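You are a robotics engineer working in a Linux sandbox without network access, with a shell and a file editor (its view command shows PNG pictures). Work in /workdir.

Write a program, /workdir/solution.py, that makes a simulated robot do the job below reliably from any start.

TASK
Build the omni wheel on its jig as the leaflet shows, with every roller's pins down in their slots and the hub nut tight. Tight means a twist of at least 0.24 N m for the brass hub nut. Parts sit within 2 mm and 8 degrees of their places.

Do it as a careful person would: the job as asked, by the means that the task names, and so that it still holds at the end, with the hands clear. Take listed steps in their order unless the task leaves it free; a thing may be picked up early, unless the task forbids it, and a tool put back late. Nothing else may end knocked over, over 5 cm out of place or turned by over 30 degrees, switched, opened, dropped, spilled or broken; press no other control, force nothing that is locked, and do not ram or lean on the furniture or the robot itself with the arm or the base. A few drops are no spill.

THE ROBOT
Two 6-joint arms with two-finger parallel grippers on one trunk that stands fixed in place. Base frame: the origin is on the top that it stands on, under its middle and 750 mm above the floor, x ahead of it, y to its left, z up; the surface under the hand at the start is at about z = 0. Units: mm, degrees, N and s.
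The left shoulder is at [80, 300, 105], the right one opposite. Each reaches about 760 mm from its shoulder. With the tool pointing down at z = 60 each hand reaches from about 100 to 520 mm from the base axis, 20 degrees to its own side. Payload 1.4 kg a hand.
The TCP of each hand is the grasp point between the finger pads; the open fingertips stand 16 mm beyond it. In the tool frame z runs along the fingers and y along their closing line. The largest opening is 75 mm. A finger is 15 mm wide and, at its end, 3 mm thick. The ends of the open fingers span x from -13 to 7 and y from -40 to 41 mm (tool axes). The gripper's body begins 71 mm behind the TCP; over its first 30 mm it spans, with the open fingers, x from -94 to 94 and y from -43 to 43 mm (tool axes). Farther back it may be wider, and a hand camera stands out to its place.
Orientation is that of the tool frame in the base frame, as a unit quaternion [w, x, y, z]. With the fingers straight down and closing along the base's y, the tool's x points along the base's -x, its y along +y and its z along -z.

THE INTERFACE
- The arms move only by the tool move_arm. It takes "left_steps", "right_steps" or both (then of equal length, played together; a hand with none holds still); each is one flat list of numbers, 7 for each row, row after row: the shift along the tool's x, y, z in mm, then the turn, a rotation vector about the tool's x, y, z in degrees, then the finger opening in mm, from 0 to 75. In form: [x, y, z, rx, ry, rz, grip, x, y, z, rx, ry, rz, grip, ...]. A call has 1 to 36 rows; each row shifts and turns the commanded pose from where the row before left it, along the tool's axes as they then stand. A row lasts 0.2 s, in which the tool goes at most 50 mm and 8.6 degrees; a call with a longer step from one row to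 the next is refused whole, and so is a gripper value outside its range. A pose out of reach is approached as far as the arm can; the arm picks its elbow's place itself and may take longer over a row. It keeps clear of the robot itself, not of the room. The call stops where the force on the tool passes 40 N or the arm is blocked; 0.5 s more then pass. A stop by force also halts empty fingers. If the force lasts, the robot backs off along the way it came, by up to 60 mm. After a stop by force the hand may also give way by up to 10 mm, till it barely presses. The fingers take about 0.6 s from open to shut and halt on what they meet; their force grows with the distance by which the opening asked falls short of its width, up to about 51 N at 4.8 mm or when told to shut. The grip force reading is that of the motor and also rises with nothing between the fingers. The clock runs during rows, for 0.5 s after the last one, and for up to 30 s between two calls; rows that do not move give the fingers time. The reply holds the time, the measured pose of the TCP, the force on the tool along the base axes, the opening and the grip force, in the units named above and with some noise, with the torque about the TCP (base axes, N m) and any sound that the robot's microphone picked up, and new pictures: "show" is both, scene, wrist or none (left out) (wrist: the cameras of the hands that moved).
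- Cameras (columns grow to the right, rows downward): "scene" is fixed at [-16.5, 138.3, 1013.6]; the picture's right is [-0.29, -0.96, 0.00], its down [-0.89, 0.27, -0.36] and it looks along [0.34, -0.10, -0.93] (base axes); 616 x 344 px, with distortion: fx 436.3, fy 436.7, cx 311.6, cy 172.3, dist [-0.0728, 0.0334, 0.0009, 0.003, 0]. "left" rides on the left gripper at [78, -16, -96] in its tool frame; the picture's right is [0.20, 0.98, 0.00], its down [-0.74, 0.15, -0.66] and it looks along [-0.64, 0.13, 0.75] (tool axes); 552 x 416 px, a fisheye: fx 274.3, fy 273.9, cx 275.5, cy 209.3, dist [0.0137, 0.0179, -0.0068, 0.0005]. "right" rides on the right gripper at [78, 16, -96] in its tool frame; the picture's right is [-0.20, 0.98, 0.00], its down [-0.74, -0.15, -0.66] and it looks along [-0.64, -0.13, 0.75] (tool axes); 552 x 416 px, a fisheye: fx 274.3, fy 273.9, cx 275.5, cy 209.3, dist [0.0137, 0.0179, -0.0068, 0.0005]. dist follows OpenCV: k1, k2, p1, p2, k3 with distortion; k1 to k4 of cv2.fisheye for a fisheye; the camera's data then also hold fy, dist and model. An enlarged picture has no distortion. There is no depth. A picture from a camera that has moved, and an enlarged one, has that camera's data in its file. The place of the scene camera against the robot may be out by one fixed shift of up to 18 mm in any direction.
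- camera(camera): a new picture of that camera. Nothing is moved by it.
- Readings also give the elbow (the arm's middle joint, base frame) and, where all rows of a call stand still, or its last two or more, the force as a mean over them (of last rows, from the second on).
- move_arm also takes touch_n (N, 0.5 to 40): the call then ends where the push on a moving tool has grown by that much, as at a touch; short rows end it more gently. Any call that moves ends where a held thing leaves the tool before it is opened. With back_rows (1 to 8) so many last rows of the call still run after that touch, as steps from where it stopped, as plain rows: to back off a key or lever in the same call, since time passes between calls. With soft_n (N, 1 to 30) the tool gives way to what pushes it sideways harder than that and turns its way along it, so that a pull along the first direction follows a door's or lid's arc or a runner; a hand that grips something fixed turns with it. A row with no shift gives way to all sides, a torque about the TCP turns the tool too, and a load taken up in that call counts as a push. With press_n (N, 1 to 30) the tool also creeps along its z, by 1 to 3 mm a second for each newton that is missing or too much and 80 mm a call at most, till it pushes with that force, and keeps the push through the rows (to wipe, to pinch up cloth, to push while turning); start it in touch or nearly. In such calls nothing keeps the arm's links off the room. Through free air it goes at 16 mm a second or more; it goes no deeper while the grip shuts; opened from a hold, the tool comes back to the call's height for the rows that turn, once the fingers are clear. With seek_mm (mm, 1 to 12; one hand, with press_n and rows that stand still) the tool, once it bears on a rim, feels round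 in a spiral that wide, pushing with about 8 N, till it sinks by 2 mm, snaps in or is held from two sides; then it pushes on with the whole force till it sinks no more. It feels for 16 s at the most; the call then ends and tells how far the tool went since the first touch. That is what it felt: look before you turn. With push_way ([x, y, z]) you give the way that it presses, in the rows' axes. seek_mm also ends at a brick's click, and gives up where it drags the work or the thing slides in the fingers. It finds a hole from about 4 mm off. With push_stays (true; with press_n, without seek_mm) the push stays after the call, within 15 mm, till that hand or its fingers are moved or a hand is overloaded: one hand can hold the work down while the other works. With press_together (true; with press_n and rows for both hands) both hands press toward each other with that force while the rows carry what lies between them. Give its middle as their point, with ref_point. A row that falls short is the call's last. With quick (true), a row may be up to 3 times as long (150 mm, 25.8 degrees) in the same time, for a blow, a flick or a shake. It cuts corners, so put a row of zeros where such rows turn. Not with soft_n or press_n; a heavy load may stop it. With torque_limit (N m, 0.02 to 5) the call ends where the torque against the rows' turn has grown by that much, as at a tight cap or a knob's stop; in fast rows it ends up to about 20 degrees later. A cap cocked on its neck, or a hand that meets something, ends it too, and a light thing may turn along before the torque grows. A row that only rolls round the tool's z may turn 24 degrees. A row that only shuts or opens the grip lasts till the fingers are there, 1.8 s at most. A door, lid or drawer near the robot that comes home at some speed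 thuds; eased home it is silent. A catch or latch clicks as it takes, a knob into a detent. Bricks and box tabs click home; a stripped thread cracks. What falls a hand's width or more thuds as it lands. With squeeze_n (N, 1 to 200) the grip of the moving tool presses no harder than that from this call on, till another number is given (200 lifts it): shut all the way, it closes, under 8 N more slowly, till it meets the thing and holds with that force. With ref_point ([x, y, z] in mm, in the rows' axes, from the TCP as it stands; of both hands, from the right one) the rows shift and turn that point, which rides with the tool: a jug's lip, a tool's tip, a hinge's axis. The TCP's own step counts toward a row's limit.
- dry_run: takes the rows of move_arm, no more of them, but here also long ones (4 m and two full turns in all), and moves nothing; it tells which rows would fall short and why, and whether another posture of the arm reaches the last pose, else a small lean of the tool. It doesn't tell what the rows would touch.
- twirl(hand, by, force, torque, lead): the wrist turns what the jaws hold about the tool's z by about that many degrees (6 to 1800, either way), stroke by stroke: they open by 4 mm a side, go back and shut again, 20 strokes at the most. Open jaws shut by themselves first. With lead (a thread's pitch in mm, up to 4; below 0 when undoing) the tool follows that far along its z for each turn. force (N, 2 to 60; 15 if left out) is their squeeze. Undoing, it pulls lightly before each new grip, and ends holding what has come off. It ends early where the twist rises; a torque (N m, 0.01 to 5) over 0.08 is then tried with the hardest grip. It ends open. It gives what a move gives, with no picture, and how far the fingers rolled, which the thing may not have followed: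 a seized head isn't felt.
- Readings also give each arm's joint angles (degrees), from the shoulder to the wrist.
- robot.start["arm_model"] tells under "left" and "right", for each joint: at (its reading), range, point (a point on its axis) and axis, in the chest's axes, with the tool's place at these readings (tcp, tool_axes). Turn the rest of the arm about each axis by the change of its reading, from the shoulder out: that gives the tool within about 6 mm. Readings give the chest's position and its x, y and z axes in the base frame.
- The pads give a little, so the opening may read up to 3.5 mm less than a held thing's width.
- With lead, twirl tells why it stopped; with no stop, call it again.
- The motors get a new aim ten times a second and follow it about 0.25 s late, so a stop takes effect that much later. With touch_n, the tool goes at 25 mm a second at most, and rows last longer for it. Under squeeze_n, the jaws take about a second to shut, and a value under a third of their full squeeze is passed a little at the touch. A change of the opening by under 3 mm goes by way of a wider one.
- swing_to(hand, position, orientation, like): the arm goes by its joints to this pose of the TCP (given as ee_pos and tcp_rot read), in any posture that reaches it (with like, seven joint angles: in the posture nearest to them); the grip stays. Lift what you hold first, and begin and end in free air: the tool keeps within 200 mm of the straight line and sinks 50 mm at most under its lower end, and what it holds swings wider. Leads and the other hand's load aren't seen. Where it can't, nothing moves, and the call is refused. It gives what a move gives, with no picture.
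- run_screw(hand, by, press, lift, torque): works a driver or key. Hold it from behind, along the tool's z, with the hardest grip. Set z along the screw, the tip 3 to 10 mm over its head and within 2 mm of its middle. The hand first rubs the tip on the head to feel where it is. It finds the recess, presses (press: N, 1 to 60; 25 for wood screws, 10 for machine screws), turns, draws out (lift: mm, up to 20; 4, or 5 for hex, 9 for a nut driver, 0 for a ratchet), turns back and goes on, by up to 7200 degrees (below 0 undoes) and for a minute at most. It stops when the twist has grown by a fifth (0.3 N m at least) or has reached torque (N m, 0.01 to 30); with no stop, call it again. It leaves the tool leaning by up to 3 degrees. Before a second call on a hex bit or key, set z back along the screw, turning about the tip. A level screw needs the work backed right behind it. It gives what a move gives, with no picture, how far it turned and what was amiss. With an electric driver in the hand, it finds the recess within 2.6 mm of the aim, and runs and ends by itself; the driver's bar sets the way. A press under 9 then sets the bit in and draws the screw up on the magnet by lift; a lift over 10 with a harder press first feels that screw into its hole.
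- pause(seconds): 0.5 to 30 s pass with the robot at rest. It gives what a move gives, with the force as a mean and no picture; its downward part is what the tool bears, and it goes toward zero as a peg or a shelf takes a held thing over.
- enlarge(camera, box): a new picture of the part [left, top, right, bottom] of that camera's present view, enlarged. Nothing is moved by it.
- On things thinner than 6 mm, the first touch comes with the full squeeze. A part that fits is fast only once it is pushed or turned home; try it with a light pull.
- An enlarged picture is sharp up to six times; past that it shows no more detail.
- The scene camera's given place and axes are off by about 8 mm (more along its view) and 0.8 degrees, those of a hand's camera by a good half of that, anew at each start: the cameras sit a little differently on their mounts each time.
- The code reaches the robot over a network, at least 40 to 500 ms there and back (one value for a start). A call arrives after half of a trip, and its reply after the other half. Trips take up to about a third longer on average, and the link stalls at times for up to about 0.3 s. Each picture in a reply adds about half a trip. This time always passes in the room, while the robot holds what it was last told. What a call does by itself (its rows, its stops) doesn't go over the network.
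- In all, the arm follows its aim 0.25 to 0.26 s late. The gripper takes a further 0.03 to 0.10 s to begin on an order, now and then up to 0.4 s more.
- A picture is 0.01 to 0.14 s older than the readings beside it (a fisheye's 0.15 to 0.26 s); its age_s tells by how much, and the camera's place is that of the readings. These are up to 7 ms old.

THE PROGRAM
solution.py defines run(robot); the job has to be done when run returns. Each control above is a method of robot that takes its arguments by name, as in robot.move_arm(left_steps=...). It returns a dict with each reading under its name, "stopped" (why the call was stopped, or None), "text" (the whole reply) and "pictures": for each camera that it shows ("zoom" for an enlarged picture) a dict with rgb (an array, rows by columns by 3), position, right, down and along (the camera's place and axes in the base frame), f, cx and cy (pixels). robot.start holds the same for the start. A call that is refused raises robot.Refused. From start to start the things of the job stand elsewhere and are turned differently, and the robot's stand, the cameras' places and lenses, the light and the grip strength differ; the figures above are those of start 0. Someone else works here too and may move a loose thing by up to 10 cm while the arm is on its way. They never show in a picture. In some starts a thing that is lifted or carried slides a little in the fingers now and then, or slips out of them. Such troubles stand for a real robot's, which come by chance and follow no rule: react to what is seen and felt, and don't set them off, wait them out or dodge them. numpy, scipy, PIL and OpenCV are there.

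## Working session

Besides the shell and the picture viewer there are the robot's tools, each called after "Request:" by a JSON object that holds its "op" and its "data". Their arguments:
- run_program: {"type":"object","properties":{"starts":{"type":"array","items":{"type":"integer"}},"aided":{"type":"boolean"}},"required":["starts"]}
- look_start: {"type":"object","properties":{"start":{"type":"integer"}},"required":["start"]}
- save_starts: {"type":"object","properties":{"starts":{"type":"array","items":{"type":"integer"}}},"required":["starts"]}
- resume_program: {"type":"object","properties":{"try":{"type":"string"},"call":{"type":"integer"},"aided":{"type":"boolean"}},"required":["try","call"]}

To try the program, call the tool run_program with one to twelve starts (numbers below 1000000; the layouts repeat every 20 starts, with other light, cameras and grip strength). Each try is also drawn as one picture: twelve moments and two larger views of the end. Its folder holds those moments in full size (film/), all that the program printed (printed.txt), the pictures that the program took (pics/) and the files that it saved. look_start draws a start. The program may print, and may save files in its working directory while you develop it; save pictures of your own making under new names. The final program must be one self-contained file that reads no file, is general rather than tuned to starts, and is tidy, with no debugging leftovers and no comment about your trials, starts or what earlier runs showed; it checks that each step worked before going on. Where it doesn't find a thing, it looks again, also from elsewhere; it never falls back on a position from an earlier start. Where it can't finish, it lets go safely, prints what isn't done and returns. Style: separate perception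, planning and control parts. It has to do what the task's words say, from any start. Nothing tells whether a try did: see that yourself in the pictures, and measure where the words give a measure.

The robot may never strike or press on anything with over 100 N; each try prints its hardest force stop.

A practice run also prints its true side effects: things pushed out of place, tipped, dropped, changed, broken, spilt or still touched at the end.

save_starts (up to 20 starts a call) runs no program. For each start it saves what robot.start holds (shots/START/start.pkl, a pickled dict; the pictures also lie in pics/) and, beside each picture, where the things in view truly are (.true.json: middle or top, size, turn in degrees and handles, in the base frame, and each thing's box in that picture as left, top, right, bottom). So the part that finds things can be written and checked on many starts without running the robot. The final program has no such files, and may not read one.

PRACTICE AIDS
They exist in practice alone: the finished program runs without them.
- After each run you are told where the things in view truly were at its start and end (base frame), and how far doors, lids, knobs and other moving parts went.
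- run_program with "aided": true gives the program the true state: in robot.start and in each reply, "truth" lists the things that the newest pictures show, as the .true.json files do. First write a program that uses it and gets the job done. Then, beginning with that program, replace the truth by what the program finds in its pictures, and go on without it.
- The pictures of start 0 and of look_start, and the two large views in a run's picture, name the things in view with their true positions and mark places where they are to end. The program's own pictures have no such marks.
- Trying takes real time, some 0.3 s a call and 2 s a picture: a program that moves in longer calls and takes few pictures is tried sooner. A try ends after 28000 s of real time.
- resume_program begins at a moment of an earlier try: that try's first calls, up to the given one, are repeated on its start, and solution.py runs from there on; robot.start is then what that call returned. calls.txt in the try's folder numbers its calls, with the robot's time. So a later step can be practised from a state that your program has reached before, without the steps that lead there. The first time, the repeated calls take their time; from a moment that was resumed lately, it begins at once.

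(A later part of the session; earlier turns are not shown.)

```bash
cd /workdir && wc -l src/* && cat mk.sh show.sh ed.py && cat src/a_geom.py src/b_shape.py
```

```text
   76 src/a_geom.py
  283 src/b_shape.py
  171 src/c_view.py
   57 src/d_find.py
  100 src/d_spot.py
  123 src/e_kin.py
  194 src/f_plan.py
  177 src/g_arm.py
  118 src/h_eye.py
  226 src/i_work.py
   31 src/x1.py
   26 src/x2.py
   20 src/x3.py
   15 src/x4.py
   29 src/x5.py
   14 src/x6.py
   79 src/xbase.py
   32 src/z_dev.py
 1771 total
#!/bin/sh
cd /workdir/src; cat [a-w]_*.py "$@" > ../solution.py; cd ..; python3 -c "import solution"
#!/bin/sh
cd /workdir; date; d=$(ls -d runs/${1:-*} | tail -1); echo $d; grep -v "${2:-  see\|  held\|tap\|take miss\|settle}" $d/printed.txt | cut -c1-190 | grep -v '^ *$'
def sub(f,*pairs):
    import glob
    f=glob.glob(f'/workdir/src/{f}*.py')[0];s=open(f).read()
    for a,b in zip(pairs[::2],pairs[1::2]):
        if isinstance(a,tuple):
            assert s.count(a[0])==1,(a[0],s.count(a[0]));i=s.index(a[0]);j=s.index(a[1],i+1) if a[1] else len(s);s=s[:i]+b+s[j:]
        else:
            assert s.count(a)==1,(a,s.count(a));s=s.replace(a,b)
    open(f,'w').write(s)
"""Builds the omni wheel on its jig.

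The arms' readings are too rough for the fits, so every grasp and insertion is
steered by the hand cameras: the parts' drawings are fitted to enlarged
pictures, and the held part is brought to its place as the camera sees both.
"""
import cv2
import numpy as np
from scipy.spatial.transform import Rotation

# =============================================================================
# Geometry (mm and degrees; a pose is a 4 x 4 matrix)
# =============================================================================

UP = np.array([0.0, 0.0, 1.0])
DOWN = np.diag([-1.0, 1.0, -1.0])  # the tool with its fingers straight down
norm = np.linalg.norm
inv = np.linalg.inv


def rot(vector):
    return Rotation.from_rotvec(np.radians(np.asarray(vector, float))).as_matrix()


def rotvec(T):
    return Rotation.from_matrix(T[..., :3, :3]).as_rotvec(degrees=True)


def pose(position=(0, 0, 0), R=None):
    T = np.eye(4)
    T[:3, 3] = position
    if R is not None:
        T[:3, :3] = R
    return T


def spin(angle, position=(0, 0, 0)):
    return pose(position, rot([0, 0, angle]))


def raised(T, height):
    return pose([0, 0, height]) @ T


def apply(T, points):
    return np.asarray(points, float) @ T[:3, :3].T + T[:3, 3]


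def unit(v):
    v = np.asarray(v, float)
    return v / np.maximum(norm(v, axis=-1, keepdims=True), 1e-12)


def wrap(angle, period=360.0):
    return (angle + period / 2) % period - period / 2


def bearing(v):
    return np.degrees(np.arctan2(v[1], v[0]))


def heading(angle):
    return np.array([np.cos(np.radians(angle)), np.sin(np.radians(angle)), 0.0])


def turn_between(a, b):
    """The shortest rotation vector that takes direction a to direction b."""
    axis = np.cross(a, b)
    return unit(axis) * np.degrees(np.arctan2(norm(axis), np.dot(a, b)))


def jacobian(function, x):
    here = function(x)
    return np.array([(function(x + 1e-3 * e) - here) / 1e-3 for e in np.eye(len(x))]).T


# =============================================================================
# Perception: drawings of the parts
# =============================================================================


def ring(radius, n=48, phase=0.0):
    a = np.radians(phase) + np.arange(n) * 2 * np.pi / n
    return radius * np.c_[np.cos(a), np.sin(a)]


def hexagon(across_flats):
    return ring(across_flats / np.sqrt(3), 6, 30)


def sixfold(outline, phase):
    return [outline @ rot([0, 0, phase + 60 * k])[:2, :2].T for k in range(6)]


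class Shape:
    """A part made of upright prisms and turned bodies, with the edges that a camera sees."""

    CELL, HALF, LAYER = 0.25, 64.0, 0.5  # the grid that tells what hides what

    def __init__(self, bottom, top, radius, period=60.0, spacing=1.5):
        self.bottom, self.top, self.radius = bottom, top, radius
        self.period, self.spacing = period, spacing  # period: its symmetry; 0 if round
        side = int(2 * self.HALF / self.CELL)
        self.solid = np.zeros((int((top - bottom) / self.LAYER) + 1, side, side), bool)
        self.edges = np.zeros((0, 12))  # point, tangent and the normals of both faces
        self.profiles = np.zeros((0, 3))  # height, radius and slope of turned bodies
        self.prisms = []
        self.members = []  # the parts of an assembly, with their poses

    def _cells(self, xy):
        return (xy + self.HALF) / self.CELL

    def fill(self, outline, z0, z1, hole=False):
        mask = np.zeros(self.solid.shape[1:], np.uint8)
        cv2.fillPoly(mask, [np.int32(np.round(self._cells(outline) * 16))], 1, shift=4)
        mask = (cv2.dilate if hole else cv2.erode)(mask, np.ones((3, 3), np.uint8)) > 0
        levels = self.bottom + (np.arange(len(self.solid)) + 0.5) * self.LAYER
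        for k in np.flatnonzero((levels > z0) & (levels <= z1)):
            self.solid[k][mask] = not hole
        if not hole:
            self.prisms.append((outline, z0, z1))

    def contains(self, P):
        ij = np.clip(np.rint(self._cells(P[..., :2])), 0, self.solid.shape[1] - 1).astype(int)
        k = np.floor((P[..., 2] - self.bottom) / self.LAYER).astype(int)
        inside = (k >= 0) & (k < len(self.solid))
        return inside & self.solid[np.where(inside, k, 0), ij[..., 1], ij[..., 0]]

    def line(self, a, b, face1, face2):
        a, b = np.asarray(a, float), np.asarray(b, float)
        n = max(1, round(norm(b - a) / self.spacing))
        points = a + (b - a) * ((np.arange(n) + 0.5) / n)[:, None]
        rest = np.tile(np.r_[unit(b - a), face1, face2], (n, 1))
        self.edges = np.vstack([self.edges, np.c_[points, rest]])

    def rim(self, outline, z, face, closed=True):
        """A level edge; the material lies to the left of the outline."""
        ends = np.roll(outline, -1, 0) if closed else outline[1:]
        for a, b in zip(outline, ends):
            self.line([*a, z], [*b, z], unit([b[1] - a[1], a[0] - b[0], 0]), face)

    def corners(self, outline, z0, z1):
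        d = unit(np.roll(outline, -1, 0) - outline)
        walls = np.c_[d[:, 1], -d[:, 0], np.zeros(len(d))]
        for point, after, before in zip(outline, walls, np.roll(walls, 1, 0)):
            if np.cross(before, after)[2] > 0.7:
                self.line([*point, z0], [*point, z1], before, after)

    def turned(self, heights, radii):
        heights, radii = np.asarray(heights, float), np.asarray(radii, float)
        z = np.linspace(heights[0], heights[-1], 2 + round(np.ptp(heights) / self.spacing))
        r = np.interp(z, heights, radii)
        self.profiles = np.vstack([self.profiles, np.c_[z, r, np.gradient(r, z)][1:-1]])
        for k in range(len(heights) - 1):
            self.fill(ring(min(radii[k:k + 2])), heights[k], heights[k + 1])

    def disc(self, radius, z0, z1, foot=-UP):
        self.turned([z0, z1], [radius, radius])
        n = max(16, round(2 * np.pi * radius / self.spacing))
        outline = ring(radius / np.cos(np.pi / n), n)
        self.rim(outline, z1, UP)
        self.rim(outline, z0, foot)

    def stack(self, part, height):
        self.members.append((part, pose([0, 0, height])))
        first = round((height - self.bottom) / self.LAYER)
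        self.solid[first:first + len(part.solid)] |= part.solid

    def lay(self, part, T):
        """Adds a turned part that lies on its side."""
        self.members.append((part, T))
        along, radii = part.profiles[:, :2].T
        for z in np.arange(-radii.max() + 0.5, radii.max() - 1, 1.0):
            half = np.sqrt(np.maximum(radii ** 2 - max(abs(z), abs(z + 1)) ** 2, 0))
            side = half[:, None] * np.cross(UP, T[:3, 2])
            middle = T[:3, 3] + along[:, None] * T[:3, 2]
            outline = np.vstack([middle + side, (middle - side)[::-1]])[:, :2]
            self.fill(outline, T[2, 3] + z, T[2, 3] + z + 1)

    def facing(self, eye):
        P, D = self.edges[:, :3], self.edges[:, 3:6]
        view = unit(eye - P)
        a, b = (view * self.edges[:, 6:9]).sum(1), (view * self.edges[:, 9:]).sum(1)
        keep = np.maximum(a, b) > 0.06
        found = [(P[keep], D[keep], np.minimum(a, b)[keep] < 0)]
        z, r, slope = self.profiles.T
        cosine = (r + slope * (eye[2] - z)) / max(np.hypot(*eye[:2]), 1e-6)
        z, r, slope, cosine = (v[abs(cosine) < 0.9] for v in (z, r, slope, cosine))
        for side in (-1, 1):
            angle = np.arctan2(eye[1], eye[0]) + side * np.arccos(cosine)
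            out = np.c_[np.cos(angle), np.sin(angle)]
            found.append((np.c_[out * r[:, None], z], np.c_[out * slope[:, None], np.ones(len(z))],
                          np.ones(len(z), bool)))
        for part, T in self.members:
            P, D, outline = part.facing(apply(inv(T), eye))
            thin = slice(None, None, max(1, round(self.spacing / part.spacing)))
            found.append((apply(T, P[thin]), D[thin] @ T[:3, :3].T, outline[thin]))
        return [np.concatenate(column) for column in zip(*found)]

    def visible(self, eye):
        """The points and tangents of the edges seen from eye, and which lie on an outline."""
        P, D, outline = self.facing(eye)
        view = unit(eye - P)
        free = np.arange(len(P))
        reach = np.arange(0.9, 1.5 * (self.top - self.bottom), 0.8)
        for part in np.array_split(reach, 1 + len(reach) // 12):
            rays = P[free, None] + view[free, None] * part[:, None]
            free = free[~self.contains(rays).any(1)]
        return P[free], D[free], outline[free]


# All parts share one frame: the origin under the axis, hexagon corners at 30 degrees.
RIM, BOSS, SPOKE = 58.8, 23.9, 3.93  # radii, and a spoke's half width
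GAP, SLOT, SLOT_END = 17.83, 2.3, 23.25  # half widths of a roller's gap and slots
ROLLER_CIRCLE, ROLLER_RADIUS, ROLLER_END, ROLLER_HALF, PIN = 50.0, 9.88, 7.5, 17.0, 2.0
# Heights over the jig's foot.
HUB_SEAT, MIDDLE_SEAT, COVER_SEAT, NUT_SEAT = 16.0, 31.7, 53.2, 66.8
PEG_TOP, SHAFT_TOP, STUD_TOP = 25.8, 66.0, 76.0
SLOT_TOPS = (31.5, 53.0)
PIN_SUNK = 3.0  # a seated roller's axis under the top of its slots
TRAY_FLOOR = 4.0


def spoke_outline(slotted):
    out, across = heading(30)[:2], heading(-60)[:2]
    half = [[np.sqrt(BOSS ** 2 - SPOKE ** 2), SPOKE], [2 * GAP + SPOKE * np.sqrt(3), SPOKE]]
    if slotted:
        half += [(ROLLER_CIRCLE + a) * out + b * across
                 for a, b in ((-SLOT, GAP), (-SLOT, SLOT_END), (SLOT, SLOT_END), (SLOT, GAP))]
    corner = 30 - np.degrees(np.arcsin(GAP / RIM))
    half = np.array(half + [RIM * heading(a)[:2] for a in np.linspace(corner, 0, 4)[:-1]])
    return np.vstack([half * [1, -1], [[RIM, 0]], half[::-1]])


def add_spokes(shape, phase, z0, z1, slotted):
    for plain, cut in zip(sixfold(spoke_outline(False), phase),
                          sixfold(spoke_outline(slotted), phase)):
        shape.fill(cut, z0, z1)
        if slotted:
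            shape.fill(plain, z0, z1 - PIN_SUNK - PIN)
        shape.rim(cut, z1, UP, closed=False)
        shape.rim(plain, z0, -UP, closed=False)
        shape.corners(plain[1:-1], z0, z1)


def add_post(shape, width, z0, z1):
    """A hexagonal post with a chamfered end."""
    body, end, shoulder = hexagon(width), hexagon(width - 2.9), z1 - 2.35
    shape.fill(body, z0, shoulder)
    shape.fill(end, shoulder, z1)
    shape.rim(body, z0, -UP)
    shape.corners(body, z0, shoulder)
    shape.rim(body, shoulder, UP)
    shape.rim(end, z1, UP)


def add_bore(shape, outline, top):
    shape.fill(outline, -1, top + 1, hole=True)
    shape.rim(outline[::-1], top, UP)
    shape.rim(outline[::-1], 0, -UP)


def draw_peg():
    shape = Shape(0, 26, 12, spacing=0.4)
    add_post(shape, 12.0, HUB_SEAT, PEG_TOP)
    return shape


def draw_jig():
    shape = Shape(0, 16, 62.0, period=0)
    shape.disc(62.0, 0.8, HUB_SEAT - 0.8)
    shape.rim(ring(61.15, 250), HUB_SEAT, UP)
    return shape


def draw_hub():
    shape = Shape(0, 60, RIM)
    add_spokes(shape, 0, 0, SLOT_TOPS[0] - HUB_SEAT, slotted=True)
    shape.disc(BOSS, 0, MIDDLE_SEAT - HUB_SEAT)
    add_post(shape, 20.0, MIDDLE_SEAT - HUB_SEAT, SHAFT_TOP - HUB_SEAT)
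    shape.turned([SHAFT_TOP - HUB_SEAT, STUD_TOP - HUB_SEAT - 1], [4.8, 4.8])
    shape.rim(ring(4.0, 20), STUD_TOP - HUB_SEAT, UP)
    return shape


def draw_middle():
    shape = Shape(0, 22, RIM)
    add_spokes(shape, 0, 0, 4.0, slotted=False)
    add_spokes(shape, 30, 8.3, SLOT_TOPS[1] - MIDDLE_SEAT, slotted=True)
    shape.disc(BOSS, 0, COVER_SEAT - MIDDLE_SEAT)
    add_bore(shape, hexagon(20.45), COVER_SEAT - MIDDLE_SEAT)
    return shape


def draw_cover():
    shape = Shape(0, 14, RIM)
    add_spokes(shape, 30, 0, 4.0, slotted=False)
    shape.disc(BOSS, 0, NUT_SEAT - COVER_SEAT)
    add_bore(shape, hexagon(20.45), NUT_SEAT - COVER_SEAT)
    return shape


def draw_nut():
    shape = Shape(0, 14, 18, period=0, spacing=0.7)
    shape.disc(17.0, 0, 14)
    add_bore(shape, ring(5.0, 44), 14)
    return shape


def draw_roller():
    """The red barrel, with its axis along z."""
    shape = Shape(-17, 17, 23, period=0, spacing=0.6)
    z = np.linspace(-ROLLER_HALF, ROLLER_HALF, 15)
    shape.turned(z, ROLLER_RADIUS - (ROLLER_RADIUS - ROLLER_END) * (z / ROLLER_HALF) ** 2)
    for side in (-1, 1):
        shape.rim(ring(ROLLER_END, 72), side * ROLLER_HALF, side * UP)
    return shape


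def lying(position, angle):
    """The pose of a level roller whose axis has that bearing; its x points down."""
    return pose(position, rot([0, 0, angle]) @ rot([0, 90, 0]))


def roller_seat(layer, slot):
    angle = 60 * slot + (30, 0)[layer]
    return lying(ROLLER_CIRCLE * heading(angle) + UP * (SLOT_TOPS[layer] - PIN_SUNK), angle + 90)


PEG, JIG, HUB, MIDDLE, COVER = draw_peg(), draw_jig(), draw_hub(), draw_middle(), draw_cover()
NUT, ROLLER = draw_nut(), draw_roller()
SEATS = {HUB: HUB_SEAT, MIDDLE: MIDDLE_SEAT, COVER: COVER_SEAT, NUT: NUT_SEAT}
NAMES = {JIG: "the jig", HUB: "the grey hub plate", MIDDLE: "the blue middle plate",
         COVER: "the white cover plate", NUT: "the brass hub nut", ROLLER: "a roller"}


def draw_wheel(parts, rollers):
    """The jig with what has been put on it."""
    shape = Shape(0, max([HUB_SEAT] + [SEATS[p] + p.top for p in parts]) + 1, JIG.radius,
                  period=60.0 if parts else 0)
    shape.stack(JIG, 0)
    for part in parts:
        shape.stack(part, SEATS[part])
    for layer, slot in rollers:
        shape.lay(ROLLER, roller_seat(layer, slot))
    return shape


# A finger in the tool's frame, level by level: z, back x, front x and thickness.
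FINGER = np.array([[15.0, -8, 5, 3], [8, -13, 10, 4.3], [0, -18, 13, 5.3], [-12, -25, 14, 7],
                   [-48, -45, 16, 22], [-68, -80, 17, 23]])
APEX = np.array([5.0, 1.7, 14.5])  # the tip as the hand's camera sees it; y from the pad


def finger_levels(width, side):
    return np.array([[(x, side * (width / 2 + y), z) for x in (back, front) for y in (0, thick)]
                     for z, back, front, thick in FINGER])
```

```bash
cd /workdir && cat src/c_view.py src/d_find.py src/d_spot.py
```

```text
# =============================================================================
# Perception: pictures, and fitting a drawing to them
# =============================================================================


class View:
    """One picture with its camera's data."""

    def __init__(self, picture):
        self.rgb = np.ascontiguousarray(picture["rgb"], np.uint8)
        self.size = np.array(self.rgb.shape[1::-1])
        self.f = np.array([picture["f"], picture.get("fy", picture["f"])], float)
        self.centre = np.array([picture["cx"], picture["cy"]], float)
        self.fisheye = picture["dist"] if picture.get("model") == "fisheye" else None
        axes = np.array([picture["right"], picture["down"], picture["along"]], float).T
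        self.read = pose(picture["position"], Rotation.from_matrix(axes).as_matrix())
        self.pose = self.read  # the arm puts in what it knows better
        self.tone = cv2.GaussianBlur(16 * np.sqrt(self.rgb.astype(np.float32) + 6), (0, 0), 0.6)
        self.hidden = np.zeros(self.rgb.shape[:2], np.uint8)

    def _bend(self, angle):
        return 1 + sum(k * angle ** (2 * i + 2) for i, k in enumerate(self.fisheye))

    def project(self, P):
        P = np.asarray(P, float)
        if self.fisheye is None:
            return P[..., :2] / np.maximum(P[..., 2:], 1.0) * self.f + self.centre
        angle = np.arctan2(norm(P[..., :2], axis=-1, keepdims=True), P[..., 2:])
        angle = np.minimum(angle, 1.6)
        return unit(P[..., :2]) * angle * self._bend(angle) * self.f + self.centre

    def ray(self, pixel):
        xy = (np.asarray(pixel, float) - self.centre) / self.f
        if self.fisheye is None:
            return unit(np.concatenate([xy, np.ones_like(xy[..., :1])], -1))
        angle = bent = norm(xy, axis=-1, keepdims=True)
        for _ in range(6):
            angle = bent / self._bend(angle)
        return np.concatenate([unit(xy) * np.sin(angle), np.cos(angle)], -1)

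    def shows(self, pixels, hidden=None):
        ij = np.clip(np.rint(pixels), 0, self.size - 1).astype(int)
        inside = ((pixels > 2) & (pixels < self.size - 3)).all(-1)
        mask = self.hidden if hidden is None else self.hidden | hidden
        return inside & (mask[ij[..., 1], ij[..., 0]] == 0)

    def silhouette(self, shape, T, grow=0):
        """The mask of a part at pose T in the camera's frame, grown by so many pixels."""
        mask = np.zeros_like(self.hidden)
        for outline, z0, z1 in shape.prisms:
            ends = [self.project(apply(T, np.c_[outline, np.full(len(outline), z)]))
                    for z in (z0, z1)]
            low, high = np.int32(np.clip(ends, -5000, 5000))
            walls = np.stack([low, np.roll(low, 1, 0), np.roll(high, 1, 0), high], 1)
            for face in (low, high, *walls):
                cv2.fillPoly(mask, [np.ascontiguousarray(face)], 1)
        return grown(mask, grow)


def grown(mask, pixels):
    size = 2 * int(pixels) + 1
    return cv2.dilate(np.uint8(mask), cv2.getStructuringElement(cv2.MORPH_ELLIPSE, (size, size)))


def sample(image, pixels):
    xy = np.float32(pixels)
    return cv2.remap(image, xy[..., 0], xy[..., 1], cv2.INTER_LINEAR,
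                     borderMode=cv2.BORDER_REPLICATE)


def drawn_edges(view, shape, T, hidden=None):
    """The part's edge points in sight, their pixels and their normals in the picture."""
    P, D, outline = shape.visible(inv(T)[:3, 3])
    pixels = view.project(apply(T, P))
    along = unit(view.project(apply(T, P + 0.1 * D)) - pixels)
    keep = view.shows(pixels, hidden)
    return P[keep], pixels[keep], (along[:, ::-1] * [1, -1])[keep], outline[keep]


def edges_across(view, pixels, normals, reach):
    """Along each normal: the offsets of the picture's edges, and how clear each is (0 to 1)."""
    s = np.arange(-reach - 1.5, reach + 1.6, 0.5)
    lines = pixels[:, None] + normals[:, None] * s[:, None]
    along = (normals[:, ::-1] * [1, -1])[:, None]
    profile = sum(sample(view.tone, lines + k * along) for k in (-2, -1, 0, 1, 2)) / 5
    slope = norm(profile[:, 4:] - profile[:, :-4], axis=2)
    a, b, c = slope[:, :-2], slope[:, 1:-1], slope[:, 2:]
    nearby = cv2.dilate(b, np.ones((1, 15), np.uint8))
    peak = (b > a) & (b >= c) & (b > 3.5) & (b > 0.3 * nearby)
    offset = s[3:-3] + 0.25 * (c - a) / np.maximum(2 * b - a - c, 1e-6) * peak
    return offset, peak * b ** 2 / (b ** 2 + 12.0 ** 2)


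class Fit:
    """A part's pose in a camera's frame, and the share of its edges that the picture bears out."""

    def __init__(self, T, support=0.0, count=0):
        self.T, self.support, self.count = T, support, count


def fit_shape(view, shape, T, slack=3.0, hidden=None, tilt=5.0):
    """Pulls the drawing from pose T, up to about slack mm off, onto the picture's edges."""
    start = T
    reach = max(3.0, slack * view.f[0] / max(T[2, 3], 30.0))
    prior = np.diag([1 / (3 * slack) ** 2] * 3 + [1 / tilt ** 2] * 2 + [1 / 8.0 ** 2])
    reaches = [*np.geomspace(reach, 3.0, 1 + int(np.log(reach / 3) / 0.4)), 3.0, 2.0]
    for reach in reaches:
        P, pixels, normals, outline = drawn_edges(view, shape, T, hidden)
        if len(P) < 20:
            return Fit(T)
        offsets, clear = edges_across(view, pixels, normals, np.ceil(reach))
        width, rows = reach / 2.5, np.arange(len(P))
        for _ in range(4):
            X = apply(T, P)
            now = view.project(X)
            gaps = offsets - ((now - pixels) * normals).sum(1)[:, None]
            scores = clear * np.exp(-0.5 * (gaps / width) ** 2)
            best = scores.argmax(1)
            gap, weight = gaps[rows, best], scores[rows, best] / (1.0 + 2 * width) ** 2
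            pull = np.stack([((view.project(X + 0.01 * axis) - now) * normals).sum(1) * 100
                             for axis in T[:3, :3].T], 1)
            J = np.c_[pull, np.radians(np.cross(P, pull))]
            if not shape.period:
                J[:, 5] = 0
            back = inv(T) @ start
            step = np.linalg.solve((J.T * weight) @ J + prior,
                                   (J.T * weight) @ gap + prior @ np.r_[back[:3, 3], rotvec(back)])
            T = T @ pose(step[:3], rot(step[3:]))
    found = (abs(gap) < 1.0) & (clear[rows, best] > 0)
    return Fit(T, found[outline].mean() if outline.any() else 0.0, int(found.sum()))


def edge_responses(tone, spread):
    """For eight directions: how clear an edge of that direction lies near each pixel."""
    tone = cv2.GaussianBlur(tone, (0, 0), 0.7)
    gx, gy = (cv2.Sobel(tone, cv2.CV_32F, *d, scale=0.25) for d in ((1, 0), (0, 1)))
    xx, xy, yy = (gx * gx).sum(2), (gx * gy).sum(2), (gy * gy).sum(2)
    angle, clear = np.arctan2(2 * xy, xx - yy) / 2, (xx + yy) / (xx + yy + 10.0 ** 2)
    disc = cv2.getStructuringElement(cv2.MORPH_ELLIPSE, (2 * int(spread) + 1,) * 2)
    maps = np.array([cv2.GaussianBlur(cv2.dilate(clear * np.cos(angle - k * np.pi / 8) ** 12, disc),
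                                      (0, 0), spread / 2) for k in range(8)])
    return maps - 0.6 * maps.mean(0)


def search_shape(view, shape, T, span, turns, hidden=None, step=2.5, keep=3):
    """Slides a part on the level round pose T, and turns it; the likeliest poses."""
    responses = edge_responses(view.tone, max(1.0, 0.7 * step * view.f[0] / norm(T[:3, 3])))
    line = np.arange(-span, span + 0.1, step)
    shifts = np.array([(x, y, 0.0) for x in line for y in line if np.hypot(x, y) <= span + step])
    shifts = shifts @ view.pose[:3, :3]
    found = []
    for angle in turns:
        base = T @ spin(angle)
        P, D, outline = shape.visible(inv(base)[:3, 3])
        pick = np.flatnonzero(outline)[::max(1, outline.sum() // 130)]
        X = apply(base, P[pick]) + shifts[:, None]
        pixels = view.project(X)
        along = view.project(X + D[pick] @ base[:3, :3].T) - pixels
        sector = np.rint(np.arctan2(along[..., 0], -along[..., 1]) * 8 / np.pi).astype(int) % 8
        ij = np.clip(np.rint(pixels), 0, view.size - 1).astype(int)
        seen = view.shows(pixels, hidden)
        score = (responses[sector, ij[..., 1], ij[..., 0]] * seen).sum(1)
        score /= np.maximum(seen.sum(1), 0.7 * len(pick))
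        found += [(score[k], angle, shifts[k]) for k in np.argsort(-score)[:4]]
    chosen = []
    for score, angle, shift in sorted(found, key=lambda item: -item[0]):
        if all(norm(shift - s) > 2.5 * step or abs(wrap(angle - a, 60)) > 9 for a, s in chosen):
            chosen.append((angle, shift))
    return [pose(shift) @ T @ spin(angle) for angle, shift in chosen[:keep]]


# =============================================================================
# Perception: the robot's own fingers
# =============================================================================


def hand_mask(view, mount, width, margin):
    """What the gripper hides from its camera, with a margin in mm."""
    mask = np.zeros_like(view.hidden)
    solids = [np.array([(x, y, z) for x in (-94, 17) for y in (-46, 46) for z in (-62, -90)])]
    for side in (-1, 1):
        levels = finger_levels(width, side)
        solids += [np.vstack(pair) for pair in zip(levels, levels[1:])]
    for corners in solids:
        pixels = np.clip(view.project(apply(inv(mount), corners)), -20000, 20000)
        cv2.fillConvexPoly(mask, cv2.convexHull(np.int32(pixels)), 1)
    return grown(mask, 1 + margin * view.f[0] / 120)


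def apex_point(side, width):
    return np.array([APEX[0], side * (width / 2 + APEX[1]), APEX[2]])


def find_fingertip(view, mount, side, width):
    """The ray to a fingertip, which is dark before the table; None if it isn't clear."""
    middle = apex_point(side, width)
    back = unit(np.cross((middle - mount[:3, 3]) * [1, 0, 1], [0, 1, 0]))
    s = np.arange(-16, 16, 0.1)
    grid = middle + s[:, None, None] * back + s[None, :, None] * np.array([0.0, 1.0, 0.0])
    light = sample(view.rgb, view.project(apply(inv(mount), grid))).max(2)
    black, table = np.percentile(light, [2, 65])
    for share in (0.45, 0.32, 0.22, 0.14):
        dark = np.uint8(light < black + share * (table - black))
        _, labels, boxes, _ = cv2.connectedComponentsWithStats(dark)
        for k, (_, top, _, height, _) in list(enumerate(boxes))[1:]:
            if top > 0 and top + height == len(s) and height > 40:
                near, farther = (np.flatnonzero(labels[top + row] == k) for row in (15, 40))
                if 30 <= len(near) <= 58 and 38 <= len(farther) <= 95:
                    return unit(apply(inv(mount), grid[top, near].mean(0)))
    return None


def fit_mount(mount, sightings):
    """The camera's pose on the tool from (side, width, ray) of fingertips, and the worst miss."""
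    def moved(x):
        return pose(mount[:3, 3] + x[:3], rot(x[3:]) @ mount[:3, :3])

    def misses(x):
        tips = apply(inv(moved(x)), [apex_point(side, width) for side, width, _ in sightings])
        rays = np.array([ray for _, _, ray in sightings])
        return np.r_[(tips - rays * norm(tips, axis=1)[:, None]).ravel(), 0.2 * x[3:]]

    x = np.zeros(6)
    for _ in range(4):
        x -= np.linalg.lstsq(jacobian(misses, x), misses(x), rcond=None)[0]
    return moved(x), abs(misses(x)).max()



# =============================================================================
# Perception: finding loose parts
# =============================================================================

FACES = {JIG: 16, HUB: 19, MIDDLE: 25, COVER: 7}  # how high the outline seen from above lies


def colour_cast(view):
    grey = np.median(view.rgb[view.rgb.min(2) > 45], axis=0)
    return grey / grey.mean()


def colours(rgb, cast):
    """Masks of what is red, brass and blue."""
    r, g, b = np.moveaxis(rgb / cast + 4, -1, 0)
    return {ROLLER: (r > 2.0 * g) & (r > 1.8 * b) & (r > 35),
            NUT: (g > 1.3 * b) & (r > 0.9 * g) & (r < 1.8 * g) & (g > 40),
            MIDDLE: (b > 2.1 * r) & (b > 40)}


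def on_level(view, pixels, height):
    rays = view.ray(pixels) @ view.pose[:3, :3].T
    eye = view.pose[:3, 3]
    return eye + rays * ((height - eye[2]) / np.minimum(rays[..., 2:], -1e-3))


def from_above(view, image, height, cell, half):
    """The picture laid out on a level plane, what of it is in sight, and the plane's points."""
    line = np.arange(-half, half, cell)
    middle = on_level(view, view.centre, height)
    grid = middle + np.stack([*np.meshgrid(line, line), np.zeros((len(line),) * 2)], -1)
    pixels = view.project(apply(inv(view.pose), grid))
    lit = norm((pixels - view.centre) / view.f, axis=-1) < 1.08
    return sample(image, pixels), view.shows(pixels) & lit, grid


def spot_by_outline(view, shape, keep=3, cell=1.6, pad=45):
    top, shown, grid = from_above(view, view.tone, FACES[shape], cell, 280)
    responses = np.pad(edge_responses(top, 1.5) * shown, ((0, 0), (pad, pad), (pad, pad)))
    P, D, _ = shape.visible(np.array([0.0, 0.0, 900.0]))
    pick = np.flatnonzero((abs(P[:, 2] + 2 - FACES[shape]) < 3) & (abs(D[:, 2]) < 0.5))
    pick = pick[::1 + len(pick) // 140]
    n = len(top)
    best, angles = np.zeros((n, n), np.float32), np.zeros((n, n))
    for angle in np.arange(0, shape.period or 1, 4):
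        R = rot([0, 0, angle])
        along = D[pick] @ R.T
        sectors = np.rint(np.arctan2(along[:, 0], -along[:, 1]) * 8 / np.pi).astype(int) % 8
        for scale in (0.93, 1.0, 1.07):
            offsets = np.rint(P[pick] @ R[:2].T * scale / cell).astype(int) + pad
            score = sum(responses[k, y:y + n, x:x + n] for k, (x, y) in zip(sectors, offsets))
            angles[score > best] = angle
            best = np.maximum(best, score)
    peaks = np.argwhere((best == cv2.dilate(best, np.ones((31, 31)))) & (best > 0.1 * len(pick)))
    peaks = sorted(map(tuple, peaks), key=lambda at: -best[at])[:keep]
    return [spin(angles[at], grid[at] - UP * (FACES[shape] - 2)) for at in peaks]


def spot_by_colour(view, shape, height):
    """Rough poses of the rollers, or the nut, that the coloured patches would be at that height."""
    top, shown, grid = from_above(view, view.rgb, height, 1.0, 330)
    mask = cv2.morphologyEx(np.uint8(colours(top, view.cast)[shape] & shown), cv2.MORPH_OPEN, np.ones((4, 4)))
    count, labels, boxes, _ = cv2.connectedComponentsWithStats(mask)
    found = []
    for k in range(1, count):
        if (250 if shape is ROLLER else 450) < boxes[k, 4] < 2600:
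            points = grid[labels == k]
            middle = points.mean(0)
            if shape is ROLLER:
                found.append(lying(middle, bearing(np.linalg.eigh(np.cov(points[:, :2].T))[1][:, 1])))
            else:
                found.append(pose(middle - UP * shape.top / 2))
    return sorted(found, key=lambda T: norm(T[:3, 3] - view.pose[:3, 3]))


def spot(view, shape):
    """Where in a wide picture that part may be, likeliest first."""
    if shape in FACES:
        return spot_by_outline(view, shape)
    return spot_by_colour(view, shape, 14 if shape is ROLLER else 9)


def right_colour(view, shape, T):
    """Tells the plates, whose outlines are alike, apart."""
    if shape not in (HUB, MIDDLE, COVER):
        return True
    mask = view.silhouette(shape, T) > view.hidden
    around = (grown(mask, 8 * view.f[0] / T[2, 3]) > view.hidden) & ~mask
    blue = colours(view.rgb[mask], view.cast)[MIDDLE].mean() > 0.3
    bright = np.median(view.rgb[mask]) > 0.7 * np.median(view.rgb[around])
    return shape is (MIDDLE if blue else COVER if bright else HUB)


def locate(view, shape, near, span, turns=(0,), hidden=None, tilt=5.0):
    """Fits an upright part that is within span mm of the pose near in the room."""
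    starts = search_shape(view, shape, inv(view.pose) @ near, span, turns, hidden)
    fit = max((fit_shape(view, shape, T, 4.0, hidden, tilt) for T in starts), key=lambda f: f.count)
    return fit_shape(view, shape, fit.T, 1.5, hidden, tilt)
```

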